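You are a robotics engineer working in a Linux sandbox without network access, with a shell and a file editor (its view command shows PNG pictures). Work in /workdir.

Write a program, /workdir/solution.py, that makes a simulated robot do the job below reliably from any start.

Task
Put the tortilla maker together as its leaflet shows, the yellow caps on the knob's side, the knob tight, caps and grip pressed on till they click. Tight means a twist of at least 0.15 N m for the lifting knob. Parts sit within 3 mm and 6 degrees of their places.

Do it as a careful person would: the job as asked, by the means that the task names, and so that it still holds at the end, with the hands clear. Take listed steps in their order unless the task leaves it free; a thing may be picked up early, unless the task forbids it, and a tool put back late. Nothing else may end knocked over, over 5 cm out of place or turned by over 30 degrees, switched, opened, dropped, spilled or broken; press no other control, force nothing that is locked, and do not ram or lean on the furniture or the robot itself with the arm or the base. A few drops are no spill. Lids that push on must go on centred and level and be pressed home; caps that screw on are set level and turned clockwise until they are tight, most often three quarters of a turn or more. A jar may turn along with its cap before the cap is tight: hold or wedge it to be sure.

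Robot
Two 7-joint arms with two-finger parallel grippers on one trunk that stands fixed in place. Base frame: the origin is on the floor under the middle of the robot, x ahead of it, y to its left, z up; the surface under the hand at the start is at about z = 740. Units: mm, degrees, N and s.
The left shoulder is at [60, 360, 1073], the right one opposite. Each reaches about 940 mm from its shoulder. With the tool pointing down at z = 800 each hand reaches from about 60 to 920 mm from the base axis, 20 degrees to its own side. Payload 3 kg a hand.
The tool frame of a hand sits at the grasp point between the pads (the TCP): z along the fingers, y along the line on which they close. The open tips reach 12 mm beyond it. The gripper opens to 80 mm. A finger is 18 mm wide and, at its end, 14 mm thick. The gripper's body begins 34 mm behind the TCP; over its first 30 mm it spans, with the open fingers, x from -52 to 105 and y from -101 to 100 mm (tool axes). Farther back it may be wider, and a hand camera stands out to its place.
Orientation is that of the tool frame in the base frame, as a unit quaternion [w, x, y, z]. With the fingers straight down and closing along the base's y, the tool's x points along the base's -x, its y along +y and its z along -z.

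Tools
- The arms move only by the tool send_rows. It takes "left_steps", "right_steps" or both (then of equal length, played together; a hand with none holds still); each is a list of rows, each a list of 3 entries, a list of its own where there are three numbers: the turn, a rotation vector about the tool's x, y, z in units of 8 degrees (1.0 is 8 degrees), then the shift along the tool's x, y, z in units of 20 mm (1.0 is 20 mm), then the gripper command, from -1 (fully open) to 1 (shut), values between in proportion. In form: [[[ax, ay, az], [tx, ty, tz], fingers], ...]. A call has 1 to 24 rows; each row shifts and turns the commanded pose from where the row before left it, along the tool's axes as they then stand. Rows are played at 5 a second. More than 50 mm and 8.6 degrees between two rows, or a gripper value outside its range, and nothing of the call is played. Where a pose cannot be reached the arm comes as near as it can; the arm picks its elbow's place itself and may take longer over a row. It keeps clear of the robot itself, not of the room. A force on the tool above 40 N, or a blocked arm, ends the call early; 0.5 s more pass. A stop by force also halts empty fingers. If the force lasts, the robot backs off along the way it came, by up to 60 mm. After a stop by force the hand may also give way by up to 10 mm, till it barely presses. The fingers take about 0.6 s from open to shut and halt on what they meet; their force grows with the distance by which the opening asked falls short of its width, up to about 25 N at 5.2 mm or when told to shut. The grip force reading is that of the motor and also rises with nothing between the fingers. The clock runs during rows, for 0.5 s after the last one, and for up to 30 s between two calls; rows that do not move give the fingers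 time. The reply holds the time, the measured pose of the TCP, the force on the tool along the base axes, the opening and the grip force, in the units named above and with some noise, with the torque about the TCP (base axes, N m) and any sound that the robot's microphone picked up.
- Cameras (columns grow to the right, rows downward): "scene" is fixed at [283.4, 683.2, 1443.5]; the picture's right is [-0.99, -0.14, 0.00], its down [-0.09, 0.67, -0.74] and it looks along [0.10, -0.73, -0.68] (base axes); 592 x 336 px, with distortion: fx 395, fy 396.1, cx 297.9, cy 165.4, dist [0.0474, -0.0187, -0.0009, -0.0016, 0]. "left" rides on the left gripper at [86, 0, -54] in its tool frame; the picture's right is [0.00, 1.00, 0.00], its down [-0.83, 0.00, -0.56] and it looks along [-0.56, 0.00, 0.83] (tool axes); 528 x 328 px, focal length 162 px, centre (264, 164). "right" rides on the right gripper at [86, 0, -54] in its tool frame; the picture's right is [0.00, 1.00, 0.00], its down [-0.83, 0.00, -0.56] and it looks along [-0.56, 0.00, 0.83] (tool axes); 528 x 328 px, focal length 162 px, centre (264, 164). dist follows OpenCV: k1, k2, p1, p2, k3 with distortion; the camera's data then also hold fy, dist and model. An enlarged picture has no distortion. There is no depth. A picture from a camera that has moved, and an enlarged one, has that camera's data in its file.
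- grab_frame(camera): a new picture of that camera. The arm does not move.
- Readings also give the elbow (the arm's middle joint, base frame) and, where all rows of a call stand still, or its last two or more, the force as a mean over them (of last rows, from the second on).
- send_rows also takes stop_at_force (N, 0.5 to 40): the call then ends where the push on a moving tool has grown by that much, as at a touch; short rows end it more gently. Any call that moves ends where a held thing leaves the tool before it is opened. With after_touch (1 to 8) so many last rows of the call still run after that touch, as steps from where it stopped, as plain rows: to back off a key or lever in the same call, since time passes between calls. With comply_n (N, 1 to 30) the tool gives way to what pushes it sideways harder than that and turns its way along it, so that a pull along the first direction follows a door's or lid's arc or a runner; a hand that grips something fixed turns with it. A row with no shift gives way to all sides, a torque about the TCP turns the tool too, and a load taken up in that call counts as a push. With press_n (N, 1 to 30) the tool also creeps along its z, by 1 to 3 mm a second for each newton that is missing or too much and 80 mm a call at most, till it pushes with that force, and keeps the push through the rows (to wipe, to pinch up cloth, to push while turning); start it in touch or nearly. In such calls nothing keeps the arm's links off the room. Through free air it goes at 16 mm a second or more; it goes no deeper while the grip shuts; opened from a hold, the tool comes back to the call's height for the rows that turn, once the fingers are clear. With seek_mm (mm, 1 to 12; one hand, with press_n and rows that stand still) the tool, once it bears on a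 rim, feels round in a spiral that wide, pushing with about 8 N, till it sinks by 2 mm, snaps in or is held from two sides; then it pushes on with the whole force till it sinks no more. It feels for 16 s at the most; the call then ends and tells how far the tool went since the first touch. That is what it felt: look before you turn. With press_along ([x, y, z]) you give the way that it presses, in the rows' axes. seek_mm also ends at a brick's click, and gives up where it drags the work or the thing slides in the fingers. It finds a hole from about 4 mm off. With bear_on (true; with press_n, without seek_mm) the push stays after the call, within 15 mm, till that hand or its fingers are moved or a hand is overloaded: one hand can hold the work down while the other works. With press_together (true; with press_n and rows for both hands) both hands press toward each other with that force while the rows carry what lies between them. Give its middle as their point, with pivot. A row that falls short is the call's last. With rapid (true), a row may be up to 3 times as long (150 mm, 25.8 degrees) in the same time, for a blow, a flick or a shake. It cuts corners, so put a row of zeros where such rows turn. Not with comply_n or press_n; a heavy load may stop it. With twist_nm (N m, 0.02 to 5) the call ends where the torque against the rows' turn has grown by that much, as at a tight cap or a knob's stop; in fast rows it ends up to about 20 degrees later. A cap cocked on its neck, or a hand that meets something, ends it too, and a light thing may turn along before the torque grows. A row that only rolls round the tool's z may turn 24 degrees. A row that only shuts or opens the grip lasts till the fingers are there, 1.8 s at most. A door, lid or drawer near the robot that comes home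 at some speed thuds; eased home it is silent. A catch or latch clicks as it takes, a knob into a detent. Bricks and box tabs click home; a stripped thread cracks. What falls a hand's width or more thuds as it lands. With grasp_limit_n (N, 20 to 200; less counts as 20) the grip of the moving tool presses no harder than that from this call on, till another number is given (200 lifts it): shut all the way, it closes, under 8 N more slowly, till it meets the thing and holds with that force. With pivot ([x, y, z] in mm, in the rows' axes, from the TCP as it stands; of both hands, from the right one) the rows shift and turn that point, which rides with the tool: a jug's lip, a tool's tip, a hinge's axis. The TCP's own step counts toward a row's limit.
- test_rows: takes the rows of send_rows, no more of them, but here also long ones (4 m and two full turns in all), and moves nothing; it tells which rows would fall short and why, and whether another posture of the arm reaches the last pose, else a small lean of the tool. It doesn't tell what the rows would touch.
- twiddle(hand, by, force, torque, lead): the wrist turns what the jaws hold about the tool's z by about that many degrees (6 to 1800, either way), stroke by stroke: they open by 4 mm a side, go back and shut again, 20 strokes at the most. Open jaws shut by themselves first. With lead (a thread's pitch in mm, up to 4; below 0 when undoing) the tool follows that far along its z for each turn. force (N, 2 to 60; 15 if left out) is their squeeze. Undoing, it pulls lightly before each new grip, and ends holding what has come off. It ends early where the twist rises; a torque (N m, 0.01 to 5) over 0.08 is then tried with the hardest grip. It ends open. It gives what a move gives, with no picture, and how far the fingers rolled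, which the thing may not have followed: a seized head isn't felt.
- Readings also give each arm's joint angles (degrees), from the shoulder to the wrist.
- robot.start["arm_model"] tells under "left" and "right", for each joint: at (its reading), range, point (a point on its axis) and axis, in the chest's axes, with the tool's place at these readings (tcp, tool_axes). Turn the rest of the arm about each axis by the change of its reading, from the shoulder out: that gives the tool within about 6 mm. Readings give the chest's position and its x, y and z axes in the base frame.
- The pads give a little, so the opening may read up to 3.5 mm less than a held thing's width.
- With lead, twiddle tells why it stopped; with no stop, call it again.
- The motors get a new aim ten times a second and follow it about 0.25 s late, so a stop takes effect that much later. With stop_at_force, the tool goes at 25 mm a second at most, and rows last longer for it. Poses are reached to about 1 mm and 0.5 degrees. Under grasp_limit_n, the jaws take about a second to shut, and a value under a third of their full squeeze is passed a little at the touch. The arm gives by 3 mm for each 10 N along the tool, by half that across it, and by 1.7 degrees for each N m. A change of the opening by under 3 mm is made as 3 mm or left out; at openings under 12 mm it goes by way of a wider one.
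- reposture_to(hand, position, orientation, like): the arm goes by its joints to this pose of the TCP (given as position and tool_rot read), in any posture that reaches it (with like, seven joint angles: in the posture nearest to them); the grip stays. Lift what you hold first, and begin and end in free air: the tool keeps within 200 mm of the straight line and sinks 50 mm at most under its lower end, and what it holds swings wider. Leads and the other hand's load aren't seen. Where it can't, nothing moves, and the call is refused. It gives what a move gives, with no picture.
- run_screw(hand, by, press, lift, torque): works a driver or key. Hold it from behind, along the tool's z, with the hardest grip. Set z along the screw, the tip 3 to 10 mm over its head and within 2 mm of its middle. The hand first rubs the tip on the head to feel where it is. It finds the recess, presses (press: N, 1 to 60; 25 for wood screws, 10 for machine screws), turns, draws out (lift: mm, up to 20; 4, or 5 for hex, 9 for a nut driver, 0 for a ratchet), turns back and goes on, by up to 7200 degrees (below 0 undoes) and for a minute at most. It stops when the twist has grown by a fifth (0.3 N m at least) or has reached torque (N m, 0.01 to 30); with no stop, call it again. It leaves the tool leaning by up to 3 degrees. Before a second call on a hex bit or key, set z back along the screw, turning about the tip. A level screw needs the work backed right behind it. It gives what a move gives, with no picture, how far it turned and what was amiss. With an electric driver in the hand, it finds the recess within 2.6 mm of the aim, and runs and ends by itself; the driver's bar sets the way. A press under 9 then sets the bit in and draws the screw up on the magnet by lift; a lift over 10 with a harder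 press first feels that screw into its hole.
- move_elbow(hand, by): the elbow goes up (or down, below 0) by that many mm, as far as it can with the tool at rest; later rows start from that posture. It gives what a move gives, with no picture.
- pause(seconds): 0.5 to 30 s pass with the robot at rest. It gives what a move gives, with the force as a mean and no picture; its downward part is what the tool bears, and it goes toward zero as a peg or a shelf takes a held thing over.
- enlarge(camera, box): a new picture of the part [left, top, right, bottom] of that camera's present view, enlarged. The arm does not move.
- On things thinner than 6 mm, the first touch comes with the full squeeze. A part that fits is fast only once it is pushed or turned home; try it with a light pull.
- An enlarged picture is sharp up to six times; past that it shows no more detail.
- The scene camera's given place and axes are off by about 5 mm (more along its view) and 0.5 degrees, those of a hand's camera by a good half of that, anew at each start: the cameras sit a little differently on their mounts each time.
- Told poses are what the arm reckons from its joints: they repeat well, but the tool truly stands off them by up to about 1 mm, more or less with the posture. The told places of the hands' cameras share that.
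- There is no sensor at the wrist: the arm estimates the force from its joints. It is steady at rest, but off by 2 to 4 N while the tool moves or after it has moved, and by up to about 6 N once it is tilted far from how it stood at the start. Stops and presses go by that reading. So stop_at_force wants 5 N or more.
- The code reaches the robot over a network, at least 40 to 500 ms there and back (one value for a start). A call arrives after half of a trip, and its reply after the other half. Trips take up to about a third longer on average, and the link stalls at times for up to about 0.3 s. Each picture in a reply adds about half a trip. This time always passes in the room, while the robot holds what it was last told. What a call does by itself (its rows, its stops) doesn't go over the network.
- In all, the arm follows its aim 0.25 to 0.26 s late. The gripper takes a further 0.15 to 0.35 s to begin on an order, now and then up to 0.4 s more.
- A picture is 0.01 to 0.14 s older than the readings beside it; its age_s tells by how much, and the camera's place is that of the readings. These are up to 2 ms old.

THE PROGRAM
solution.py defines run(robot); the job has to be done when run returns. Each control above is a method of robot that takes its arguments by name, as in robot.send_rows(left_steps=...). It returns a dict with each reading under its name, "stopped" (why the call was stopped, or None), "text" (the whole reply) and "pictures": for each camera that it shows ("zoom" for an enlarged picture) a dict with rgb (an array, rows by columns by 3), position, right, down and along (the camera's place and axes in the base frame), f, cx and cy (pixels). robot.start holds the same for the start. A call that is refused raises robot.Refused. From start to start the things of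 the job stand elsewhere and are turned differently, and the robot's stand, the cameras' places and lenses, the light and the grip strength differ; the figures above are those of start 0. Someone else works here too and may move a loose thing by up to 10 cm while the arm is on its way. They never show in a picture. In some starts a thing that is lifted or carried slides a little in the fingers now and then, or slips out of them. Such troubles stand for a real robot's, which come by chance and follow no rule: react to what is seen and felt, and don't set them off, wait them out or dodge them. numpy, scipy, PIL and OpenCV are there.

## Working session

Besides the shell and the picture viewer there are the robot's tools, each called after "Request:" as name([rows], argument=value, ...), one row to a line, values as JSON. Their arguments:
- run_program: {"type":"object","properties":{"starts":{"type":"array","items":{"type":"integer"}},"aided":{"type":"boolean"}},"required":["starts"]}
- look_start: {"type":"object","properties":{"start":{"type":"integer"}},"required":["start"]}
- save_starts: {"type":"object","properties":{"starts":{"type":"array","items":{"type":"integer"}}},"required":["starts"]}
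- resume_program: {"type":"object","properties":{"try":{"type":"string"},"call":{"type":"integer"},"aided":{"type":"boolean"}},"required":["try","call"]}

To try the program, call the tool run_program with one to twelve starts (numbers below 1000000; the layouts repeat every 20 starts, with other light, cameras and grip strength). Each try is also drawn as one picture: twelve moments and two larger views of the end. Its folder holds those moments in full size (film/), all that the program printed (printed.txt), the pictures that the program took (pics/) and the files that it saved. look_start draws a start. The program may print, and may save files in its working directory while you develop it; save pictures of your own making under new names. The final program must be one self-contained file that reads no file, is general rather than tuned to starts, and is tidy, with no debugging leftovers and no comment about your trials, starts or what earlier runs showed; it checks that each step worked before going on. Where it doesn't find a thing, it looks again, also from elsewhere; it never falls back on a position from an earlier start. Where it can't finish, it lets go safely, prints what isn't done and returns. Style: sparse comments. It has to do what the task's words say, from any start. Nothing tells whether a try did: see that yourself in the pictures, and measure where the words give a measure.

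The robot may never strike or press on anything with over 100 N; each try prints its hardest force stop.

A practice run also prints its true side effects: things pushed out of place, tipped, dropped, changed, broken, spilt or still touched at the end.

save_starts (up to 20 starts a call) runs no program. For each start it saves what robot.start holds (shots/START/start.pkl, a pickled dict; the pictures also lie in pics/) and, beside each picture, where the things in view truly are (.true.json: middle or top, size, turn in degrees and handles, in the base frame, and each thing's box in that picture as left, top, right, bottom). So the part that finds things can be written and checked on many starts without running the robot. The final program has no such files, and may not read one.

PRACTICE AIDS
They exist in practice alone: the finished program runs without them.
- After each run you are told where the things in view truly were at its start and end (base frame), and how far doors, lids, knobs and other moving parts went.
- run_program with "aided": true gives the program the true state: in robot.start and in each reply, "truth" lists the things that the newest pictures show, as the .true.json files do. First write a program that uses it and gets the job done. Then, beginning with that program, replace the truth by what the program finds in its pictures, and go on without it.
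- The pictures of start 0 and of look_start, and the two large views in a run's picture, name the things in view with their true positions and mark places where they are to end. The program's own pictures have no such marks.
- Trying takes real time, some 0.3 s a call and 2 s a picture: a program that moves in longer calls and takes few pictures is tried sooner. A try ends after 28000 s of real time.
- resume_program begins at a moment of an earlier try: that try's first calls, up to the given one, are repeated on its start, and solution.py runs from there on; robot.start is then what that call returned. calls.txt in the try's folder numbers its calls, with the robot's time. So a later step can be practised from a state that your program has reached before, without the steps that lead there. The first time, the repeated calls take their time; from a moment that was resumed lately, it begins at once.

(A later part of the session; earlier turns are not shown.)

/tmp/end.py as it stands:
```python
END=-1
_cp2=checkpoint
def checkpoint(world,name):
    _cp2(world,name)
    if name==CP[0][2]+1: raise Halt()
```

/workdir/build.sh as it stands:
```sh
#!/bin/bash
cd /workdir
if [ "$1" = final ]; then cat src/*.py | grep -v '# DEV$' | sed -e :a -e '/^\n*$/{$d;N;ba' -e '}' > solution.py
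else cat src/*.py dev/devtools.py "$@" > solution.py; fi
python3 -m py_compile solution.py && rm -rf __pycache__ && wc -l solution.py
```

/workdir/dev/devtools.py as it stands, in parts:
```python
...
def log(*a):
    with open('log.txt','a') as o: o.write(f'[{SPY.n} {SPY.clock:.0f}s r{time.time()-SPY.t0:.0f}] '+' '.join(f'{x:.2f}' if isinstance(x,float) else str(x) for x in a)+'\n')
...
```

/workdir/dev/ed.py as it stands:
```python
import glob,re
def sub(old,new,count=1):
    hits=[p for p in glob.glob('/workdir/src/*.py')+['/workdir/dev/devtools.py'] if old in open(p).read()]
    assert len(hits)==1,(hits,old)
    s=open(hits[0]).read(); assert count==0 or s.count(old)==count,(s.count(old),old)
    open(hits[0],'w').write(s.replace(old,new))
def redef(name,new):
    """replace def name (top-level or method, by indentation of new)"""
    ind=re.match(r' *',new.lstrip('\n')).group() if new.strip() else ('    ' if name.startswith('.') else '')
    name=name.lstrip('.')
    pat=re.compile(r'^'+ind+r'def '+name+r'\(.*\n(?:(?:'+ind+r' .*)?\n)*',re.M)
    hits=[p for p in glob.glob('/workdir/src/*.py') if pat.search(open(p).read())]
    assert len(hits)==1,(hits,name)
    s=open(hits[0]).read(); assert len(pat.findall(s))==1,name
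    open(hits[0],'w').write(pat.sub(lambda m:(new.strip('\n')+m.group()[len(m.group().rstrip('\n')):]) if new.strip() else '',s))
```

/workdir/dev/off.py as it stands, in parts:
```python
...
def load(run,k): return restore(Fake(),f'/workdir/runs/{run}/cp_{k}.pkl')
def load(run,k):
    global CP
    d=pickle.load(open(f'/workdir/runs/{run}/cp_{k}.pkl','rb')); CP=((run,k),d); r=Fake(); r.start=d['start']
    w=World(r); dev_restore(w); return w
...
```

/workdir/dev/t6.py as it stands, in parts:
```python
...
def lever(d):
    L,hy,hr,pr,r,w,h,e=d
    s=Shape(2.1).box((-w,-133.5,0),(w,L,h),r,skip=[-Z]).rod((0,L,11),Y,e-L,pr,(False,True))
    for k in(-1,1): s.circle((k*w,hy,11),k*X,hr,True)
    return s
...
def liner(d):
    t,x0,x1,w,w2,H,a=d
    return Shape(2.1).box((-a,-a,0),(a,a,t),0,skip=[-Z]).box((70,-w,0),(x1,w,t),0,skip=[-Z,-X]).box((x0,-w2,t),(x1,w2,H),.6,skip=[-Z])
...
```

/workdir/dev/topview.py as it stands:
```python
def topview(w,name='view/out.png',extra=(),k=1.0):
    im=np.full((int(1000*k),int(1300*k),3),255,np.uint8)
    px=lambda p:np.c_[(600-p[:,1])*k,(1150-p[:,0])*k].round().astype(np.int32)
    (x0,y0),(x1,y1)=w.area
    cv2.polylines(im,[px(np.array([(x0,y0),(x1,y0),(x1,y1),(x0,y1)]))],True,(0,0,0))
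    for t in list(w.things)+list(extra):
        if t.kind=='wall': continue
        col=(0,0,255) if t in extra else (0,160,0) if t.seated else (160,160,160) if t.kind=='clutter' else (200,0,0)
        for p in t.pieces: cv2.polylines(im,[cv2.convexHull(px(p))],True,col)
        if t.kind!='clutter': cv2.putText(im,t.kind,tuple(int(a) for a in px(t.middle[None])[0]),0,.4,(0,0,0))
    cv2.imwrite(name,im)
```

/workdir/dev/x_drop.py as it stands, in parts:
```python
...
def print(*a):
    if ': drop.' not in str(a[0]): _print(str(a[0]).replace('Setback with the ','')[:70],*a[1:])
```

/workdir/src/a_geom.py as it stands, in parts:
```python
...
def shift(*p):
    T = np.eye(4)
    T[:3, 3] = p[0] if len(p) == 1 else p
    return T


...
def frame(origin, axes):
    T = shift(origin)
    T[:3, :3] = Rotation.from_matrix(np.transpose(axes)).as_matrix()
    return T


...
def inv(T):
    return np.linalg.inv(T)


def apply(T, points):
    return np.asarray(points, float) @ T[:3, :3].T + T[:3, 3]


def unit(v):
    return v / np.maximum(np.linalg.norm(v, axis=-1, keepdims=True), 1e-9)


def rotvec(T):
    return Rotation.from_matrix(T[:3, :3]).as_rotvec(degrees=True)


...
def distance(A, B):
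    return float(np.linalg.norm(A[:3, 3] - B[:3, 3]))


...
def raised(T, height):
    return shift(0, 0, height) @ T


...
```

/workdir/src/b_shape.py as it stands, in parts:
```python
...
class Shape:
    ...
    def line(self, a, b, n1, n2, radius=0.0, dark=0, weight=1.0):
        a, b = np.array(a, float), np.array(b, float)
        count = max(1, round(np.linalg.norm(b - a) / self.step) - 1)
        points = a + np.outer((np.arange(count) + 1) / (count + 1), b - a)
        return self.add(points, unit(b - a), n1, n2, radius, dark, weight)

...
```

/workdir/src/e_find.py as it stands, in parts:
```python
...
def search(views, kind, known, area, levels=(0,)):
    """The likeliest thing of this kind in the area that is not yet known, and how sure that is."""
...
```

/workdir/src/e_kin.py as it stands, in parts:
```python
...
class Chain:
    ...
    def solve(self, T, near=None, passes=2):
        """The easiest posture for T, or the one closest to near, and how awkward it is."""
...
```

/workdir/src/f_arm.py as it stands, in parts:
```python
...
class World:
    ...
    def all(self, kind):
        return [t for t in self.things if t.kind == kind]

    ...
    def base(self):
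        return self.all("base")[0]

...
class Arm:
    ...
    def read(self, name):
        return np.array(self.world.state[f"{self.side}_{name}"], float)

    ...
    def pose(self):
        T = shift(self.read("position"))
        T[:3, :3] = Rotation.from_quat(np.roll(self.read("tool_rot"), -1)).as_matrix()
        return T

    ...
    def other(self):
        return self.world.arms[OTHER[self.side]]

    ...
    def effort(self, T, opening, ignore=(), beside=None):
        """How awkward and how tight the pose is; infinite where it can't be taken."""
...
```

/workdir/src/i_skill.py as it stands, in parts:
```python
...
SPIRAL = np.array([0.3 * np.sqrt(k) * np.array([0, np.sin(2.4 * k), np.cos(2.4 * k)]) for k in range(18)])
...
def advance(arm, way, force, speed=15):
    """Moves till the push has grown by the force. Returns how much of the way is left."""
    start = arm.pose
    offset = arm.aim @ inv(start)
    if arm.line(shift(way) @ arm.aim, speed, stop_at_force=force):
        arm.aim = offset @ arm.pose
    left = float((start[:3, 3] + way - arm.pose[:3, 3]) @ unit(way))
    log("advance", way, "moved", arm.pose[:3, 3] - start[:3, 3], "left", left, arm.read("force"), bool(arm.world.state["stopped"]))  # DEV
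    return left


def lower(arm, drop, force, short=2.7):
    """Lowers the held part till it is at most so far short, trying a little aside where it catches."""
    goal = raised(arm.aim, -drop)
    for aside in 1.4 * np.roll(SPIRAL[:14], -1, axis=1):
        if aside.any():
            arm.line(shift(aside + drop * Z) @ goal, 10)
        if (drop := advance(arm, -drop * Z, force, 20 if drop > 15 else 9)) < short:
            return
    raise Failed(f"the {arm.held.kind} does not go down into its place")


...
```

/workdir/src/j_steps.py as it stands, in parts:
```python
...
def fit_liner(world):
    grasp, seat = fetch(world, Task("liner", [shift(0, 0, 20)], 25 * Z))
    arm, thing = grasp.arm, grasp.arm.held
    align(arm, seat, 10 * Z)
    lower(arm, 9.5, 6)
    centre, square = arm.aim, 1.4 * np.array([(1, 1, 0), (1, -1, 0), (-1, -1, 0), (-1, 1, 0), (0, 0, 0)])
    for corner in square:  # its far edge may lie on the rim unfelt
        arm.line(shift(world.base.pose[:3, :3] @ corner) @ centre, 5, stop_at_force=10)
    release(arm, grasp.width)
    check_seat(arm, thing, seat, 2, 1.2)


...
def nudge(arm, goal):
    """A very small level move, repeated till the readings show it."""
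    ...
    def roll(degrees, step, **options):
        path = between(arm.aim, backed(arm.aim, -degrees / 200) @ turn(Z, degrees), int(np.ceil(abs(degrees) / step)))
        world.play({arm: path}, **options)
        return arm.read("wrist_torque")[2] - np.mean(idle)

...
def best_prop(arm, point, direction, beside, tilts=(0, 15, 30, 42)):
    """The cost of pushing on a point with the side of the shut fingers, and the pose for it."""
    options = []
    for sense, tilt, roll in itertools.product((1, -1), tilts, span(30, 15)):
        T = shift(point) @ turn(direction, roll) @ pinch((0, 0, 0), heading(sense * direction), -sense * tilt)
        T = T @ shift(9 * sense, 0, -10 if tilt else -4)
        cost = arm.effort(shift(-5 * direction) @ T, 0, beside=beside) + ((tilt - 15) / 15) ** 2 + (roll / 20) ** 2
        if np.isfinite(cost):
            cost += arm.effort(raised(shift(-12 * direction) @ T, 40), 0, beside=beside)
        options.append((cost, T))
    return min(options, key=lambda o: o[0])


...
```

```bash
cd /workdir && python3 - <<'E'
import glob,re
import numpy as np
for f in sorted(glob.glob('runs/0[45]*/log.txt')):
    L=open(f).read()
    m=re.search(r'check liner (\S+) (\[.*?\]) (\[.*?\])',L)
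    if not m or 'CHECKPOINT 1\n' not in L: continue
    seg=L[L.index('CHECKPOINT 1\n'):m.start()]
    seg=seg[seg.index('align liner'):]
    n=len(re.findall(r'advance.*True',seg))
    a=re.findall(r'align liner.*hold (\[.*?\]) base (\[.*?\])',seg)[-1]
    if n: print(f[5:17],n,m.group(2),m.group(3),a)
E
```

```text
041_start103 2 [-0.58 -0.18  0.24] [-0.02 -0.    0.28] ('[  0.27 -93.66  17.31]', '[ 428.54 -115.8   738.58]')
041_start107 2 [0.34 0.27 0.63] [ 0.15 -0.1  -0.02] ('[ 0.38 94.7  17.37]', '[654.16 -81.69 738.98]')
041_start112 4 [-0.36 -0.55  0.18] [ 0.05 -0.    0.2 ] ('[-0.23 94.54 16.79]', '[ 722.24 -153.43  739.16]')
042_start105 11 [-1.29  0.31 -0.49] [-0.2   0.03  0.01] ('[  0.77 -94.25  17.42]', '[727.51 -53.76 739.21]')
042_start111 1 [-0.21 -0.24  0.36] [-0.   -0.15  0.12] ('[ 0.55 94.51 17.19]', '[550.01 -62.34 739.18]')
042_start114 2 [-0.85 -0.2   0.26] [0.11 0.   0.09] ('[ 0.19 94.44 16.6 ]', '[ 548.21 -139.91  739.17]')
042_start119 1 [-0.07  0.55  0.36] [ 0.12 -0.07 -0.14] ('[ 0.44 94.41 16.39]', '[ 469.11 -112.63  739.38]')
042_start123 1 [-0.37  0.09  0.42] [ 0.03 -0.13 -0.05] ('[  0.78 -93.67  17.17]', '[ 428.25 -115.36  738.54]')
044_start127 7 [0.24 0.03 0.53] [ 0.12 -0.11 -0.14] ('[ 0.61 94.53 17.28]', '[654.88 -81.88 738.65]')
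044_start128 3 [-0.48 -1.54  0.64] [ 0.19 -0.25 -0.02] ('[ 0.86 94.61 17.06]', '[747.21 -76.24 739.02]')
044_start135 2 [-0.33 -0.51  0.28] [ 0.04 -0.05  0.  ] ('[ 0.53 94.38 16.56]', '[667.49 -89.45 739.31]')
044_start137 2 [ 0.55 -0.48  0.22] [0.03 0.05 0.09] ('[ 0.36 94.51 16.89]', '[396.78 -75.36 739.63]')
048_start210 1 [-0.05  0.15  0.3 ] [-0.07 -0.02  0.61] ('[  0.97 -94.19  17.51]', '[ 529.44 -170.11  738.91]')
048_start216 3 [-0.59 -0.38  0.4 ] [-0.04 -0.17  0.08] ('[  0.81 -93.84  17.23]', '[669.33 -77.33 739.32]')
048_start217 1 [-0.17  0.23  0.21] [ 0.05  0.   -0.1 ] ('[ 0.54 94.52 17.02]', '[396.15 -76.03 739.03]')
049_start224 2 [-0.09 -0.36 -0.13] [ 0.37 -0.   -0.11] ('[ 0.64 93.55 17.03]', '[537.19 -56.05 740.72]')
049_start227 2 [-1.15 -0.09  0.17] [ 0.03 -0.04 -0.  ] ('[-0.06 94.45 16.6 ]', '[654.54 -81.59 738.89]')
049_start231 1 [0.06 0.19 0.4 ] [ 0.04 -0.14 -0.12] ('[ 0.53 94.58 17.84]', '[549.2  -62.29 738.43]')
050_start232 3 [0.19 0.21 0.5 ] [ 0.1  -0.04 -0.02] ('[-0.07 94.54 17.94]', '[ 714.5  -122.02  738.95]')
050_start233 1 [0.21 0.09 0.06] [0.02 0.06 0.08] ('[ 0.11 94.54 16.97]', '[ 569.91 -108.79  738.98]')
050_start234 1 [0.22 0.52 0.22] [ 0.05 -0.   -0.06] ('[-0.25 93.96 17.38]', '[ 546.9  -139.    738.88]')
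050_start237 3 [ 0.28 -0.28  0.73] [ 0.1  -0.16  0.26] ('[ 0.22 94.57 17.16]', '[395.85 -76.01 738.98]')
059_start243 1 [-0.32 -0.08  0.69] [-0.08 -0.2   0.  ] ('[  0.28 -94.35  17.11]', '[ 429.41 -115.02  739.39]')
059_start248 58 [-0.68 -0.61  0.22] [ 0.04 -0.09  0.22] ('[ 0.52 94.61 16.83]', '[746.18 -75.78 738.8 ]')
059_start249 1 [ 0.31 -0.24  0.73] [0.07 0.57 0.08] ('[  1.4  -94.31  17.62]', '[ 750.98 -105.34  739.11]')
```

```bash
cd /workdir && grep -o "stopped in row.*" runs/059_start248/raw.txt | sed 's/row [0-9]*/row N/' | cut -c1-330 | sort | uniq -c | sort -rn | head -5; python3 - <<'E'
import re
raw=open('/workdir/runs/059_start248/raw.txt').read()
for blk in re.split(r'^#',raw,flags=re.M)[1:]:
    n=int(blk.split()[0])
    if 127<=n<=138:
        print(n,blk.split('\n')[0][14:150],re.search(r'right_position: (\[.*?\])',blk).group(1),re.search(r'right_force: (\[.*?\])',blk).group(1))
E
```

```text
     67 stopped in row N (right hand): the force on the tool changed by as much as was asked; the commanded pose now lies on the row's line, as far along as the tool got
      4 stopped in row N (left hand): the force on the tool changed by as much as was asked; the commanded pose now lies on the row's line, as far along as the tool got
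      1 stopped in row N (right hand): the force on the tool passed its limit at 40 N (the readings are from after the stop); the commanded pose is now the measured one
      1 stopped in row N (right hand): it sank and bears again, or is held from two sides; the commanded pose is now the measured one
127 {} [750.1, -167.1, 780.7] [-2.1, -1.3, 1.7]
128 {'stop_at_force': 6} [749.9, -167.2, 780.7] [-2.2, -0.9, 1.5]
129 {} [750.2, -169.4, 780.6] [-1.4, -0.1, 1.6]
130 {'stop_at_force': 6} [750.1, -169.5, 780.6] [-1.6, -0.6, 1.6]
131 {} [748.8, -167.3, 780.7] [-0.7, -1.4, 1.5]
132 {'stop_at_force': 6} [748.7, -167.5, 780.7] [-0.1, -1.2, 1.5]
133 {} [751.4, -167.8, 780.8] [-0.6, -0.6, 1.2]
134 {'stop_at_force': 6} [751.3, -167.9, 780.8] [-1.2, -1.2, 1.4]
135 {} [749.8, -169.1, 780.5] [-0.4, 0.0, 0.7]
136 {'stop_at_force': 6} [749.8, -169.6, 780.5] [-1.1, -1.4, 0.6]
137 {} [750.1, -166.1, 780.4] [-1.2, -1.1, -0.7]
138 {'stop_at_force': 6} [749.9, -166.1, 780.4] [-2.0, -1.0, -0.7]
```

```bash
cd /workdir && cat src/e_kin.py | sed -n 30,85p; cat > /tmp/a.py <<'E'
exec(open('dev/off.py').read())
w=load('059_start245','f1278'); a=w.arms['left']; lever=w.all('lever')[0]
d=w.base.pose[:3,1]
c,T=best_prop(a,apply(lever.pose,(0,-118,11)),d,a.other.read('joint angles'))
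print(c,T[:3,3],rotvec(T),d)
for s in (0,-5,-12):
    print(s,a.chain.solve(shift(s*d)@T),a.chain.solve(shift(s*d)@T,passes=1))
E
python3 /tmp/a.py
```

```text
        self.tool = chest @ frame(model["tcp"], model["tool_axes"])
        self.shoulder = self.points[0]

    def forward(self, q):
        """The tool's pose, the elbow and the wrist."""
        T, joints = np.eye(4), []
        for point, axis, a in zip(self.points, self.axes, q - self.zero):
            joints.append(apply(T, point))
            step = turn(axis, a)
            step[:3, 3] = point - step[:3, :3] @ point
            T = T @ step
        return T @ self.tool, joints[3], joints[4]

    def postures(self, T, rolls):
        """Joint angles that reach T with the last joint at each of the rolls, and how awkward each is."""
        P, A = self.points, self.axes
        S, W = self.shoulder, P[4]
        if np.linalg.norm(T[:3, 3] - 207 * T[:3, 2] - S) > 810:
            return np.zeros((0, 7)), np.zeros(0)
        G = T @ inv(self.tool)
        t7, b1, b2 = (g.ravel() for g in np.meshgrid(np.radians(rolls - self.zero[6]), (1, -1), (1, -1)))
        seen = spin(apply(inv(G), S) - P[6], A[6], t7) + P[6] - W
        u, v = W - P[3], S - P[3]
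        cosine = (u @ u + v @ v - np.sum(seen ** 2, 1)) / (2 * np.linalg.norm(u) * np.linalg.norm(v))
        folded = spin_angle(A[3], u, v)
        t4 = folded - np.sign(folded) * np.arccos(np.where(np.abs(cosine) > 1, np.nan, cosine))
        t6, t5 = two_spins(A[5], A[4], seen, spin(v, A[3], -t4) - u, b1)
        keep = np.isfinite(t5)
        t4, t5, t6, t7, b2 = (a[keep] for a in (t4, t5, t6, t7, b2))
        upper = np.array([A[2], A[3], -v])[:, None]
        for axis, t in zip(A[3:], (t4, t5, t6, t7)):
            upper = spin(upper, axis, -t)
        upper = upper @ G[:3, :3].T
        t2, t1 = two_spins(A[1], A[0], A[2], upper[0], b2)
        t3 = spin_angle(A[2], A[3], spin(spin(upper[1], A[0], -t1), A[1], -t2))
        q = np.degrees(np.stack([t1, t2, t3, t4, t5, t6, t7], 1)) + self.zero
        q[:, :6] = (q[:, :6] + 180) % 360 - 180
        spare = np.minimum(q - self.low, self.high - q) * (1, 1, 1, 2, 1, 1, 0.7)
        spare[:, 3] = np.minimum(spare[:, 3], q[:, 3] - 28)
        swivel, rise = upper[1:, :, 2]
        cost = np.sum(np.clip(1 - spare / 25, 0, None) ** 2, 1) * 4 + (q[:, 2] / 40) ** 2 + (q[:, 4] / 70) ** 4 + 8 * swivel ** 2
        good = (spare.min(1) > 6) & (rise > -50) & (np.abs(q[:, 2]) < 105) & (np.abs(swivel) < 0.75)
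        return q[good], cost[good]

    def solve(self, T, near=None, passes=2):
        """The easiest posture for T, or the one closest to near, and how awkward it is."""
        rolls, best = np.arange(self.low[6], self.high[6], 2.0), (None, np.inf)
        for _ in range(passes):
            q, cost = self.postures(T, rolls)
            if not len(q):
                break
            k = np.argmin(cost if near is None else cost + np.sum(((q - near) / 30) ** 2, 1))
            best, rolls = (q[k], cost[k]), q[k, 6] + np.linspace(-2, 2, 81)
        return best


6.72517899893305 [761.88 -61.27 822.42] [165.    -1.29  -0.17] [-1.    0.02  0.  ]
0 (array([  28.19,   69.38,    0.77,   46.37,   14.84,   58.08, -159.7 ]), np.float64(0.28493189663891794)) (array([  27.21,   69.38,    2.85,   46.46,   12.61,   57.88, -159.  ]), np.float64(0.29742554651013997))
-5 (array([  27.77,   71.91,    1.28,   41.72,   13.98,   60.15, -159.15]), np.float64(0.8202839855272824)) (array([  27.56,   71.91,    1.78,   41.74,   13.45,   60.11, -159.  ]), np.float64(0.8211953505490762))
-12 (None, inf) (None, inf)
```

```bash
cd /workdir && cat runs/058_start245/printed.txt | head -20; grep -c . runs/058_start245/calls.txt; grep enlarge runs/058_start245/calls.txt | tail -14 | tr '\n' ';'; cat dev/callpics.py
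```

```text
Setback with the liner: the liner slipped out of the fingers.
Setback with the lever's pin: the pin is not in its place.
Setback with the lever's pin: the pin is nowhere to be seen.
Setback with the lever's pin: no way to bring the pin to its place.
Setback with the lever's pin: the lever does not lie straight.
Setback with the lever's pin: the lever does not lie straight.
Setback with the lever's pin: the lever does not lie straight.
Setback with the lever's pin: the lever does not lie straight.
Setback with the lever's pin: the lever does not lie straight.
Setback with the lever's pin: the lever does not lie straight.
Setback with the lever's pin: the lever does not lie straight.
Setback with the lever's pin: the lever does not lie straight.
Setback with the lever's pin: the lever does not lie straight.
Not done: the lever's pin, the first cap, the second cap, the grip, straightening the lever.
1545
1522 1743.8 s enlarge;1523 1744.0 s enlarge;1524 1744.2 s enlarge;1525 1744.5 s enlarge;1528 1748.6 s enlarge;1529 1748.8 s enlarge;1530 1749.0 s enlarge;1531 1749.3 s enlarge;1534 1753.5 s enlarge;1535 1753.7 s enlarge;1536 1754.0 s enlarge;1537 1754.2 s enlarge;1541 1764.5 s enlarge;1542 1764.7 s enlarge;import sys,cv2,numpy as np,glob
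run=sys.argv[1]; ims=[]
L=[l.split() for l in open(f'/workdir/runs/{run}/calls.txt')]
calls=[int(l[0]) for l in L if len(l)>3 and l[3]=='enlarge']
fs=sorted(glob.glob(f'/workdir/runs/{run}/pics/*_zoom.png'),key=lambda f:int(f.split('/')[-1].split('_')[0]))
for n in sys.argv[2:]:
    k=int(np.argmin(np.abs(np.array(calls)-int(n))))
    im=cv2.resize(cv2.imread(fs[k]),(396,246)); cv2.putText(im,f'{calls[k]}/'+fs[k].split('/')[-1][:-9],(5,20),0,.6,(0,0,255),2); ims.append(im)
while len(ims)%4: ims.append(np.zeros_like(ims[0]))
cv2.imwrite('/workdir/view/out.png',np.vstack([np.hstack(ims[i:i+4]) for i in range(0,len(ims),4)]))
```

```bash
cd /workdir && python3 dev/callpics.py 058_start245 1528 1529 1541 1542
```

```text
(no output)
```

View /workdir/view/out.png

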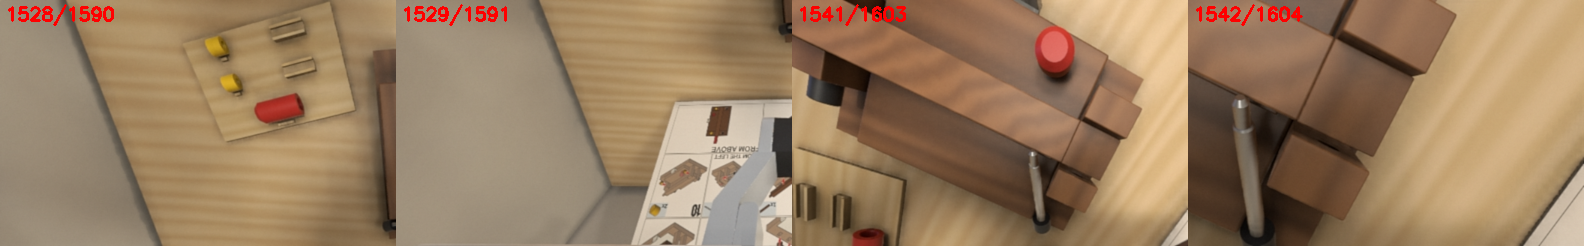

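```bash
cd /workdir && cat > /tmp/e.py <<'E'
from ed import *
sub('''    start = arm.pose
    offset = arm.aim @ inv(start)
    if arm.line(shift(way) @ arm.aim, speed, stop_at_force=force):
        arm.aim = offset @ arm.pose
    left = float((start[:3, 3] + way - arm.pose[:3, 3]) @ unit(way))
''','''    start, end = arm.pose, shift(way) @ arm.aim
    stopped = arm.line(end, speed, stop_at_force=force)
    left = float((start[:3, 3] + way - arm.pose[:3, 3]) @ unit(way))
    if stopped:
        arm.aim = shift(-left * unit(way)) @ end
''')
sub('def lower(arm, drop, force, short=2.7):','def lower(arm, drop, force, short=2.7, spread=1.4):')
sub('for aside in 1.4 * np.roll(SPIRAL[:14], -1, axis=1):','for aside in spread * np.roll(SPIRAL, -1, axis=1):')
sub('''    lower(arm, 9.5, 6)
''','''    nudge(arm, arm.aim)
    lower(arm, 9.5, 6, spread=2.2)
''')
sub('''            cost += arm.effort(raised(shift(-12 * direction) @ T, 40), 0, beside=beside)
''','''            cost += np.mean([arm.effort(raised(shift(-12 * direction) @ T, height), 0, beside=beside) for height in (0, 40)])
''')
E
PYTHONPATH=dev python3 /tmp/e.py; grep -n "def dev_restore" -B16 -A32 dev/devtools.py | cut -c1-220; cat dev/x_b.py dev/x_a.py
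```

```text
68-        e=np.abs(np.r_[d['arms']['left']['aim'][:3,3],d['arms']['right']['aim'][:3,3]]-key).max()
69-        if best is None or e<best[0]: best=(e,run,k,*step)
70-    return best[1:]
71-class Halt(Exception): pass
72-SKIP=False
73-def failed(world,e,attempt):
74-    log('FAILED',repr(e)[:150],'\n  '+traceback.format_exc().replace('\n','\n  ')); print(SPY.n,str(e)[:60])
75-    checkpoint(world,f'f{SPY.n}')
76-    if STOP and not any(k in str(e) for k in ('moved','slipped','differently')): raise Halt()
77-def dev_robot(robot):
78-    global CP
79-    robot=Spy(robot); r=find_cp(robot); CP=None
80-    if r:
81-        d=pickle.load(open(f'/workdir/runs/{r[0]}/cp_{r[1]}.pkl','rb')); CP=(r,d)
82-        robot.start={**d['start'],**{k:v for k,v in robot.start.items() if k not in ('pictures','arm_model')}}; robot.n=d['n']
83-    return robot
84:def dev_restore(w):
85-    if not CP: return list(STEPS)
86-    r,d=CP; w.things=unpack_things(d['things']); w.area=d['area']; w.heights=d.get('heights',[739.2]); w.last_held={k:t.pose for t in w.things for k in ('lever','plate','liner') if t.kind=='clutter' and abs(t.shape.si
87-    for h,a in w.arms.items(): a.__dict__.update(d['arms'][h]); a.aim=frame(a.aim[:3,3],a.aim[:3,:3].T)
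88-    return list(STEPS[r[1]:]) if len(r)==2 else [('resume',lambda w:(clear_hands(w),survey(w)))]+list(STEPS[r[2]:])

_cp=checkpoint
def checkpoint(world,name):
    _cp(world,name)
    if name==END: raise Halt()
WANT=eval(open('/workdir/dev/want.txt').read())
STOP=False
WANT=[]
_run=run
def run(robot):
    try: _run(robot)
    except Halt: pass
    except Exception as e:
        log(traceback.format_exc()); print('CRASH',repr(e)[:100])
TRIES=8
```

```bash
cd /workdir && cat > /tmp/e.py <<'E'
from ed import *
sub('''    stopped = arm.line(end, speed, stop_at_force=force)
''','''    arm.line(end, speed, stop_at_force=force)
''')
sub('''    if stopped:
        arm.aim = shift(-left * unit(way)) @ end
''','''    if "on the row's line" in arm.world.state["text"]:
        arm.aim = shift(-left * unit(way)) @ end
''')
sub('''a.aim=frame(a.aim[:3,3],a.aim[:3,:3].T)
''','''a.aim=frame(a.aim[:3,3],a.aim[:3,:3].T) if distance(a.aim,a.pose)<12 else a.pose
''')
E
PYTHONPATH=dev python3 /tmp/e.py; awk '$1>=1484 && $1<=1495' runs/058_start245/calls.txt | tr '\n' ';'; echo "[('059_start243',17)]" > dev/want.txt; echo "END=18" > /tmp/end.py; ./build.sh dev/x_a.py dev/x_b.py /tmp/end.py
```

```text
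1484 1710.8 s enlarge;1485 1711.1 s enlarge;1486 1712.2 s send_rows;1487 1713.0 s send_rows;1488 1716.5 s reposture_to;1489 1718.1 s reposture_to;1490 1719.0 s send_rows;1491 1719.1 s enlarge;1492 1719.3 s enlarge;1493 1719.6 s enlarge;1494 1719.8 s enlarge;1495 1722.0 s reposture_to;2513 solution.py
```

Request:
resume_program(try="059_start243", call=866)

```text
start 243: the program ran to its end; ended at 1120 s after 18 calls; force stops 0; side effects: none; picture: runs/060_start243/film.png
truly, at the start (base frame, mm): tortilla maker base middle [429.0, -115.0, 752.0], turned -95.0 degrees; press liner middle [553.0, -341.0, 751.0], turned 90.0 degrees; short press post middle [324.0, 47.0, 777.0], turned 178.0 degrees; short press post middle [289.0, 115.0, 773.0], turned 21.0 degrees; tall press post middle [270.0, 198.0, 785.0], turned 125.0 degrees; tall press post middle [485.0, 291.0, 785.0], turned 91.0 degrees; pressing plate middle [503.0, 116.0, 762.0], turned -89.0 degrees; press lever middle [514.0, 230.0, 751.0], turned -90.0 degrees; hinge pin middle [337.0, -296.0, 755.0], turned 1.0 degrees; hinge pin middle [377.0, -296.0, 755.0], turned 1.0 degrees; lifting knob middle [273.0, -441.0, 754.0], turned 70.0 degrees; pin cap middle [336.0, -387.0, 755.0], turned 0.0 degrees; pin cap middle [376.0, -386.0, 755.0], turned 0.0 degrees; lever grip middle [418.0, -334.0, 759.0], turned 0.0 degrees; pin rest middle [379.0, -334.0, 747.0], turned -90.0 degrees; tortilla maker leaflet middle [763.0, -129.0, 873.0], turned -96.0 degrees
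truly, at the end (base frame, mm): tortilla maker base middle [429.0, -115.0, 752.0], turned -95.0 degrees; press liner middle [427.0, -129.0, 771.0], turned -95.0 degrees; short press post middle [529.0, -151.0, 781.0], turned -95.0 degrees; short press post middle [533.0, -99.0, 781.0], turned 85.0 degrees; tall press post middle [324.0, -132.0, 793.0], turned 85.0 degrees; tall press post middle [329.0, -80.0, 793.0], turned 85.0 degrees; pressing plate middle [444.0, -117.0, 786.0], turned -95.0 degrees; press lever middle [444.0, -116.0, 820.0], turned -95.0 degrees; hinge pin middle [326.0, -103.0, 820.0], turned -5.0 degrees; hinge pin middle [531.0, -122.0, 796.0], turned 175.0 degrees; lifting knob middle [373.0, -166.0, 798.0], turned -65.0 degrees; pin cap middle [322.0, -152.0, 820.0], turned 175.0 degrees; pin cap middle [527.0, -171.0, 796.0], turned 175.0 degrees; lever grip middle [583.0, -129.0, 820.0], turned 85.0 degrees; post holder middle [358.0, 97.0, 750.0], turned -92.0 degrees; pin rest middle [380.0, -335.0, 747.0], turned -90.0 degrees
```

```bash
cd /workdir && echo "[('059_start245',13,13)]" > dev/want.txt; echo "END=14; TRIES=2" > /tmp/end.py; ./build.sh dev/x_a.py dev/x_b.py /tmp/end.py; cat src/e_find.py
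```

```text
2513 solution.py
# ---------------------------------------------------------------- finding things

def table_tint(views):
    """The table's colour: the warmer half of the brighter half of what lies on its plane."""
    spots = np.stack(np.meshgrid(span(180, 12) + 650, span(480, 12), TABLE), -1).reshape(-1, 3)
    samples = []
    for view in views:
        uv = view.project(spots)
        u, v = uv[view.inside(uv)].round().astype(int).T
        if len(u) > 50:
            samples.append(view.chroma[v, u][view.smooth[v, u, 1] >= np.median(view.smooth[v, u, 1])])
    samples = np.vstack(samples)
    tint = np.median(samples[samples[:, 1] > np.median(samples[:, 1])], 0)
    for _ in range(3):
        tint = samples[np.linalg.norm(samples - tint, axis=1) < 0.08].mean(0)
    return tint


COLOUR = {"base": "walnut", "plate": "walnut", "lever": "walnut", "tall post": "walnut", "short post": "walnut",
          "leaflet": "white", "liner": "white", "holder": "shade", "rest": "other", "grip": "red", "knob": "red",
          "cap": "yellow", "pin": "steel"}
UPRIGHT = np.eye(4)
POST_STANCES = [UPRIGHT, turn(Y, 90), turn(X, 90), turn(X, 180)]
STANCES = {"leaflet": [turn(Y, 30)], "lever": [UPRIGHT, turn(Y, 90)], "short post": POST_STANCES, "tall post": POST_STANCES,
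           "cap": [UPRIGHT, turn(Y, 90), turn(Y, -90)], "grip": [UPRIGHT, turn(Y, -90)], "knob": [UPRIGHT, turn(Y, 74), turn(Y, 180)],
           "pin": [turn(Y, 4.2)]}
LOOKALIKES = {"plate": [turn(Z, 180)], "liner": [turn(Z, a) for a in (90, 180, 270)],
              "lever": [shift(0, 7, 0) @ turn(Z, 180), shift(0, 31, 0) @ turn(Z, 180)],
              "short post": [shift(0, 0, 66) @ turn(X, 180)], "tall post": [shift(0, 0, 90) @ turn(X, 180)],
              "cap": [shift(17.4, 0, 0) @ turn(Z, 180)], "grip": [shift(57, 0, 0) @ turn(Z, 180)]}
SPURS = {"lever": (0, 137, 11), "plate": (0, 105, 32), "liner": (86, 0, 2)}  # what tells a part's ends apart
FIXTURES = ("base", "rest", "holder", "leaflet")
DECKS = {"base": 24, "plate": 20}  # the heights of the broad faces on which a post may come to lie
FREE = (6, 6, 6, 10, 10, 10)
REGION = np.array([(150, -660), (1100, 520)])
CELL = 4


def hull(views, colour, corner, size, known=(), cell=CELL, doubt=0.02):
    """For each cell of a grid (z, x, y), the share of the views in which it has the colour."""
    hits, votes = np.zeros((2, size[2], size[0], size[1]), np.float32)
    like = [t for t in known
            if colour in ("vivid", "other", COLOUR.get(t.kind)) or (colour, COLOUR.get(t.kind)) == ("steel", "white")]
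    for view in views:
        mask = view.mask(colour)
        explained = view.cover([p for t in like for p in t.pieces], 2)
        screened = view.cover([p for t in known for p in t.pieces], 1)
        weight = np.where(explained, 0.05, np.where(screened & ~mask, 0.3, 1.0)) * ~view.cover(view.hand.pieces[:7], 5)
        layers = np.dstack([weight * np.where(explained, 0.4, mask), weight]).astype(np.float32)
        lens = np.array([(view.f, 0, view.centre[0]), (0, view.f, view.centre[1]), (0, 0, 1)]) @ inv(view.pose)[:3]
        for k in range(size[2]):
            to_pixels = np.c_[cell * lens[:, 1], cell * lens[:, 0], lens @ (*corner[:2], corner[2] + cell * k, 1)]
            warped = cv2.warpPerspective(layers, to_pixels, (size[1], size[0]), flags=cv2.INTER_NEAREST | cv2.WARP_INVERSE_MAP)
            hits[k] += warped[..., 0]
            votes[k] += warped[..., 1]
    return hits / (votes + doubt)


def on_floor(shape, T):
    T = T @ shift(-shape.skin.mean(0))
    return raised(T, -apply(T, shape.skin)[:, 2].min())


@functools.cache
def probes(kind, stance):
    """A stance set on the floor, and points that should and should not have the thing's colour."""
    shape = SHAPES[kind]
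    T = STANCES.get(kind, [UPRIGHT])[stance]
    if kind == "leaflet":
        foot = np.outer(span(205, 10), Y) + Z
        ends = np.array([(x, y, 1) for x in range(3, 20, 2) for y in (-200, 200)])
        return raised(T, 5), np.vstack([foot + 6 * X, ends]), np.vstack([foot - 6 * X, ends * (1, 1.15, 1)])
    if kind == "rest":
        loads = [(-81, -43), (-81, -3), (52, -43), (52, -3), (-20, 39), (20, 39)]
        gaps = [(x, y) for x in (-81, -20, 52) for y in (-23, 16, -62)] + [(85, -43), (85, -3), (-60, 39), (60, 39)]
        return T, *(np.array([(x + d, y + e, 16) for x, y in spots for d in (-4, 4) for e in (-3, 3)]) for spots in (loads, gaps))
    T = on_floor(shape, T)
    if kind == "holder":
        holes = np.array([(x + dx, dy, 21) for x in (-72, -24, 24, 72) for dx in (-4, 4) for dy in (-7, 0, 7)])
        return T, holes, np.vstack([holes + 17 * X, holes - 17 * X])
    skin, solids = apply(T, shape.skin), shape.placed(T)
    points = np.random.default_rng(0).uniform(skin.min(0) - (9, 9, 0), skin.max(0) + 9, (40000, 3))
    gap, lateral = clearances(points, solids), clearances(points * (1, 1, 0), [p[np.abs(p[:, 2]) < 0.9] for p in solids])
    return T, points[gap < -0.7][:160], points[(gap > 4) & (gap < 9) & (lateral > -10)][:160]


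def alike(kind, A, B, shift_limit, turn_limit):
    shape = SHAPES[kind]
    if np.linalg.norm(apply(A, shape.middle) - apply(B, shape.middle)) > shift_limit:
        return False
    if kind in ROUND:
        return lean(A[:3, :3] @ ROUND[kind], B[:3, :3] @ ROUND[kind]) < turn_limit
    return min(angle(A @ twin, B) for twin in twins(kind)) < turn_limit


def shortlist(kind, found):
    """The best of these scored poses, without near repeats."""
    best = []
    for score, T in sorted(found, key=lambda f: -f[0]):
        if len(best) == 12 or score < 0.3 or best and score < best[0][0] - 0.15:
            break
        if not any(alike(kind, T, U, 15, 25) for _, U in best):
            best.append((score, T))
    return best


def guesses(grid, corner, kind, levels):
    """The poses at which the thing best fills the coloured cells."""
    large = SHAPES[kind].is_large
    pad = 60 if large else 20
    padded = np.pad(grid, ((0, 26), (pad, pad), (pad, pad)), "edge")
    strides = np.array(padded.strides)[[1, 2, 0]] // padded.itemsize
    yaws = span(40, 2) if kind == "leaflet" else range(0, 360, 4 if large else 15)
    found = []
    for stance, level in itertools.product(range(len(STANCES.get(kind, [UPRIGHT]))), levels):
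        pose, inner, outer = probes(kind, stance)
        layer = grid[min(int((level + inner[:, 2].mean()) / CELL), len(grid) - 1)]
        cells = np.argwhere(cv2.dilate(layer, None, iterations=9 if kind in ("holder", "rest") else 1) > 0.55)
        cells = cells[(cells % 2 == 0).all(1)] if large else cells
        for yaw in yaws if len(cells) else ():
            spun = shift(CELL / 2, CELL / 2, level) @ turn(Z, yaw)
            filled, spilt = (padded.ravel()[((cells + pad) @ strides[:2])[:, None] + (apply(spun, p) // CELL).astype(int) @ strides]
                             for p in (inner, outer))
            score = filled.mean(1) - 0.6 * spilt.mean(1)
            T = shift(*corner[:2], TABLE + level) @ turn(Z, yaw) @ pose
            found += [(score[k], shift(*(CELL * cells[k]), 0) @ T) for k in np.argsort(-score)[:3]]
    return shortlist(kind, found)


def guesses_on(host, views, kind, known):
    """The poses on top of a thing of its own colour at which the part's edges show best."""
    corner, close, found = host.middle - (200, 200, 0), sharpest(views, host, 4), []
    grid = hull(views, COLOUR[kind], corner, (100, 100, 30))
    cells = np.argwhere(grid > 0.5)
    grid[tuple(cells[clearances(corner + CELL * cells[:, [1, 2, 0]], screens_for(host, known) + host.solids) < -2].T)] = 0
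    moves = moves_about(host.pose, *(span(half, 3) for half in host.shape.hi[:2]), 0, 0, 0, 0)
    for stance, yaw in itertools.product(range(len(STANCES[kind])), range(0, 360, 15)):
        pose, inner, _ = probes(kind, stance)
        T = host.pose @ shift(DECKS[host.kind] * Z) @ turn(Z, yaw)
        x, y, z = ((apply(T, inner[:40]) + moves[:, None, :3, 3] - corner) / CELL).round().astype(int).clip(0, (99, 99, 29)).T
        if len(coloured := moves[grid[z, x, y].mean(0) > 0.78]):
            score = 1.5 * sweep(close, SHAPES[kind], T @ pose, coloured, 1.2)
            found += [(score[k], coloured[k] @ T @ pose) for k in np.argsort(-score)[:2]]
    return shortlist(kind, found)


def sharpest(views, thing, count=5):
    points = thing.points
    shares = [v.inside(v.project(points)).mean() for v in views]
    showing = [v for v, share in zip(views, shares) if share > 0.4 * max(shares)]
    return sorted(showing, key=lambda v: np.linalg.norm(v.pose[:3, 3] - thing.middle) / v.f)[:count]


def screens_for(thing, known):
    return [s for t in known if t is not thing and t.kind in SHAPES and t.clearance(thing.points, cap=90) < 90 for s in t.solids]


def grounded(thing):
    """The pose set exactly level on the table or on the rest; None where the thing doesn't lie so."""
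    up = max(np.vstack([thing.pose[:3, :3].T, -thing.pose[:3, :3].T]), key=lambda axis: axis[2])
    T = shift(thing.middle) @ turn(unit(np.cross(up, Z)), lean(up, Z)) @ shift(-thing.middle) @ thing.pose
    drop = min(apply(T, thing.shape.skin)[:, 2].min() - TABLE - np.array([-0.5, 5.5]), key=abs)
    return raised(T, -drop) if lean(up, Z) < 2.5 and abs(drop) < 2.5 else None


def credit(views, shape, T, score, known):
    """The score of a pose, less where little of the thing would show or where it would lie inside another."""
    body, screens = apply(T, shape.pieces[0]), [s for t in known for s in t.solids]
    room = min([t.clearance(body) for t in known if t.kind in SHAPES] + [apply(T, shape.skin)[:, 2].min() - TABLE])
    shown = sum(len(view.outline(shape, T, screens)[0]) for view in views) / len(shape.edges)
    return score * min(1, shown / 0.4) * (room > -6)


def settle(views, thing, known):
    """Takes a rough pose to the best one near it. Returns how well that is borne out."""
    views, screens, shape = sharpest(views, thing), screens_for(thing, known), thing.shape
    slide = span(15, 3) if shape.is_large else span(6, 2)
    moves = moves_about(shift(thing.middle), slide, slide, 0, 0, 0, span(2, 2) if shape.is_large else span(14, 7))
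    T = moves[np.argmax(sweep(views, shape, thing.pose, moves, 1.5, screens))] @ thing.pose
    results = [fit(views, shape, T, (6, 6, 0, 0, 0, 6), (4, 2, 1.2), screens)]
    if results[0][1] < 0.85 and thing.kind not in FIXTURES:
        T, score = fit(views, shape, T, FREE, (6, 4, 3, 2, 1.2), screens)
        results.append((T, score - 0.04))
    thing.pose, score = max([(T, credit(views, shape, T, score, known)) for T, score in results], key=lambda r: r[1])
    return score


def best_fit(views, thing, moves, known, screens):
    """Gives the thing the best of the poses that it is fitted to after each of the moves. Returns it and its score."""
    results = [fit(views, thing.shape, move @ thing.pose, FREE, (6, 4, 3, 2, 1.2), screens) for move in moves]
    thing.pose, score = max([(T, credit(views, thing.shape, T, score, known)) for T, score in results], key=lambda r: r[1])
    return thing, score - 0.04


def tip_up(views, thing, known):
    """Like settle, for a thing that leans on another."""
    views, screens, shape, points = sharpest(views, thing), screens_for(thing, known), thing.shape, thing.points[::3]
    tilts = span(28, 4) if shape.is_large else span(42, 7)
    moves = moves_about(shift(thing.middle), span(8, 4), span(8, 4), 0, tilts, tilts, 0)
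    moves[:, 2, 3] = points[:, 2].min() - (moves[:, 2, :3] @ points.T).min(1)
    best = moves[np.argsort(-sweep(views, shape, thing.pose, moves, 2, screens))[:4]]
    return best_fit(views, thing, best, known, screens)[1]


def search(views, kind, known, area, levels=(0,)):
    """The likeliest thing of this kind in the area that is not yet known, and how sure that is."""
    corner = np.r_[area[0], TABLE + CELL / 2]
    height = max(levels) + (100 if kind in ("tall post", "short post", "grip") else 52)
    grid = hull(views, COLOUR[kind], corner, (np.r_[area[1] - area[0], height] // CELL).astype(int).tolist(), known)

    def lacks_spur(thing):
        cell = np.roll(apply(thing.pose, SPURS.get(kind, 0 * X)) - corner, 1) / CELL
        return kind in SPURS and grid[tuple(np.clip(cell.round().astype(int), 0, np.array(grid.shape) - 1))] < 0.35

    hosts = [t for t in known if t.kind in DECKS and "post" in kind and any(levels)]
    best, top, filled = None, 0.0, 0.0
    for filling, T in sum((guesses_on(host, views, kind, known) for host in hosts), guesses(grid, corner, kind, levels)):
        thing = Thing(kind, T)
        score = settle(views, thing, known) - 0.2 * lacks_spur(thing)
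        if score + filling > top + filled:
            best, top, filled = thing, score, filling
        if top > 0.88:
            break
    poses = [best.pose @ other for other in LOOKALIKES.get(kind, []) + [UPRIGHT]] if best else []
    for refine in (settle, tip_up):
        for thing in [Thing(kind, T) for T in poses if refine is settle or top < 0.72 and kind not in FIXTURES]:
            score = refine(views, thing, known) - 0.2 * lacks_spur(thing)
            if score > top:
                best, top = thing, score
    return best, top


def search_below(views, kind, known, pose):
    """Like search, for a large part that was let go at the pose and may lie askew on other things."""
    thing, rng = Thing(kind, pose), np.random.default_rng(0)
    corner, tops = thing.middle[:2] - 300, np.full((600, 600), TABLE, np.float32)
    for points in sorted((p for t in known if t.kind not in ("wall", "leaflet") for p in t.pieces), key=lambda p: p[:, 2].max()):
        cv2.fillConvexPoly(tops, cv2.convexHull((points[:, :2] - corner).astype(np.int32)), points[:, 2].max())
    tops = cv2.erode(tops, None, iterations=3)

    def landed(v):
        moves = motions(shift(thing.middle), v)
        points = thing.points[::2] @ moves[:, :3, :3].transpose(0, 2, 1) + moves[:, None, :3, 3]
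        x, y = np.moveaxis((points[..., :2] - corner).astype(int).clip(0, 599), 2, 0)
        moves[:, 2, 3] += (tops[y, x] - points[..., 2]).max(1)
        return moves

    tries = np.zeros((1, 6))
    thing.pose = landed(tries)[0] @ pose
    views, screens = sharpest(views, thing, 6), screens_for(thing, known)
    for blur, spread in ((3, 1), (2.5, 0.4), (2, 0.25), (1.5, 0.12), (1.2, 0.06)):
        tries = rng.normal(rng.choice(tries, 10000), spread * np.array([25, 25, 0, 12, 12, 10]))
        tries = tries[np.argsort(-sweep(views, thing.shape, thing.pose, landed(tries), blur))[:120]]
    return best_fit(views, thing, landed(tries[::12]), known, screens)


def table_area(views):
    size = (np.ptp(REGION, axis=0) // CELL).tolist()
    top = hull(views, "table", np.r_[REGION[0], TABLE], size + [1])[0] > 0.5
    top = cv2.morphologyEx(top.astype(np.uint8), cv2.MORPH_OPEN, np.ones((5, 5)))
    rows = top.mean(1) > 0.25
    return np.array([REGION[0] + CELL * np.array([rows.argmax(), (top[rows].mean(0) > 0.15).argmax()]), REGION[1]])


def clutter(views, known, area, cell=12):
    """Blocks around whatever else stands on the table."""
    corner = np.r_[area[0], TABLE + cell / 2]
    grid = hull(views, "vivid", corner, (np.ptp(area, axis=0) // cell).astype(int).tolist() + [12], known, cell, 1.0) > 0.72
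    points = corner + cell * np.argwhere(grid & grid[:4].any(0))[:, [1, 2, 0]]
    points = points[clearances(points, [s for t in known for s in t.solids]) > 22]
    tiles = points[:, :2] // (4 * cell)
    groups = [points[(tiles == tile).all(1)] for tile in np.unique(tiles, axis=0)]
    shape = Shape()
    for group in (g for g in groups if len(g) > 3):
        shape.block((*(group.min(0)[:2] - cell / 2), TABLE), group.max(0) + cell / 2, 24)
    return [Thing("clutter", np.eye(4), shape)] if shape.solids else []
```

Request:
resume_program(try="058_start245", call=1488)

```text
start 245: the program ran to its end; ended at 1848 s after 116 calls; force stops 0; side effects: none; picture: runs/061_start245/film.png
truly, at the start (base frame, mm): tortilla maker base middle [727.0, -55.0, 752.0], turned 90.0 degrees; press liner middle [755.0, -258.0, 751.0], turned 153.0 degrees; short press post middle [602.0, 132.0, 755.0], turned -98.0 degrees; short press post middle [484.0, -81.0, 773.0], turned -72.0 degrees; tall press post middle [537.0, -81.0, 785.0], turned -28.0 degrees; tall press post middle [621.0, 284.0, 785.0], turned 9.0 degrees; pressing plate middle [744.0, 137.0, 762.0], turned -87.0 degrees; press lever middle [796.0, 298.0, 751.0], turned -83.0 degrees; hinge pin middle [492.0, -253.0, 755.0], turned 12.0 degrees; hinge pin middle [531.0, -245.0, 755.0], turned 12.0 degrees; lifting knob middle [668.0, -405.0, 754.0], turned 125.0 degrees; pin cap middle [509.0, -342.0, 755.0], turned 12.0 degrees; pin cap middle [548.0, -333.0, 755.0], turned 12.0 degrees; lever grip middle [579.0, -274.0, 759.0], turned 12.0 degrees; post holder middle [523.0, 129.0, 750.0], turned -104.0 degrees; pin rest middle [541.0, -282.0, 747.0], turned -78.0 degrees
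truly, at the end (base frame, mm): tortilla maker base middle [635.0, -50.0, 752.0], turned 94.0 degrees; press liner middle [635.0, -37.0, 771.0], turned 94.0 degrees; short press post middle [534.0, -83.0, 781.0], turned 94.0 degrees; short press post middle [530.0, -31.0, 781.0], turned -86.0 degrees; tall press post middle [739.0, -68.0, 793.0], turned -86.0 degrees; tall press post middle [736.0, -15.0, 793.0], turned -86.0 degrees; pressing plate middle [619.0, -51.0, 786.0], turned 94.0 degrees; press lever middle [619.0, -49.0, 820.0], turned 95.0 degrees; hinge pin middle [532.0, -60.0, 796.0], turned 4.0 degrees; hinge pin middle [722.0, -94.0, 802.0], turned 67.0 degrees; lifting knob middle [681.0, 8.0, 798.0], turned 23.0 degrees; pin cap middle [509.0, -342.0, 755.0], turned 12.0 degrees; pin cap middle [548.0, -333.0, 755.0], turned 12.0 degrees; lever grip middle [579.0, -274.0, 759.0], turned 12.0 degrees
Setback with the lever's pin: the lever does not lie straight.
715 the lever does not lie straight
Setback with the lever's pin: the lever does not lie straight.
772 the lever does not lie straight
Not done: the lever's pin, the first cap, the second cap, the grip, straightening the lever.
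```

```bash
cd /workdir && grep "^\[" runs/061_start245/log.txt | cut -c1-170; ls runs/061_start245 | grep -v "^fit"; cat > /tmp/a.py <<'E'
exec(open('dev/off.py').read())
w=load('061_start245','f715')
for t in w.things:
    if t.kind in('pin','clutter','lever'): print(t.kind,t.seated,apply(inv(w.base.pose),t.middle).round(),(inv(w.base.pose)@t.pose)[:3,0].round(2),t.shape.lo,t.shape.hi)
print(apply(inv(w.base.pose),(722,-94,802)))
E
python3 /tmp/a.py
```

```text
[659 0s r0] CHECKPOINT 12
[711 1759s r44] gone ['pin']
[711 1759s r61] follow_base 0.65 11.21 5.98
[711 1759s r63] found ['pin'] pin [730.86 -92.56 752.5 ] 0.65
[711 1759s r64] CHECKPOINT 13
[715 1784s r82] true_up lever 0.94 [3.14 0.21 0.  ] [-0.13  0.18  0.  ]
[715 1784s r82] FAILED Failed('the lever does not lie straight') 
[715 1784s r82] CHECKPOINT f715
[768 1830s r128] gone ['pin']
[768 1830s r129] follow_base 0.76 1.01 0.03
[768 1830s r131] found ['pin'] pin [935.24  81.47 746.86] 0.35
[768 1830s r134] found ['pin'] pin [724.91 -95.54 794.88] 0.80
[772 1842s r146] true_up lever 0.93 [3.14 0.12 0.  ] [-0.04  0.1   0.  ]
[772 1842s r146] FAILED Failed('the lever does not lie straight') 
[772 1842s r146] CHECKPOINT f772
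calls.txt
cp_12.pkl
cp_13.pkl
cp_f715.pkl
cp_f772.pkl
film
film.png
log.txt
pics
printed.txt
raw.txt
solution.py
views_711.pkl
views_768.pkl
lever True [ 2. 16. 80.] [1.   0.01 0.  ] [ -15. -118.    0.] [ 15. 149.  22.]
pin True [ -4. 103.  57.] [ 1.   -0.   -0.01] [ 1. -9. -9.] [101.3   9.    9. ]
pin False [-50. -93.  16.] [ 0.97  0.22 -0.  ] [ 1. -9. -9.] [101.3   9.    9. ]
clutter False [544.  17.  31.] [-0.07 -1.    0.  ] [508. 474. 740.] [652. 510. 800.]
[-50.42 -83.58  63.44]
```

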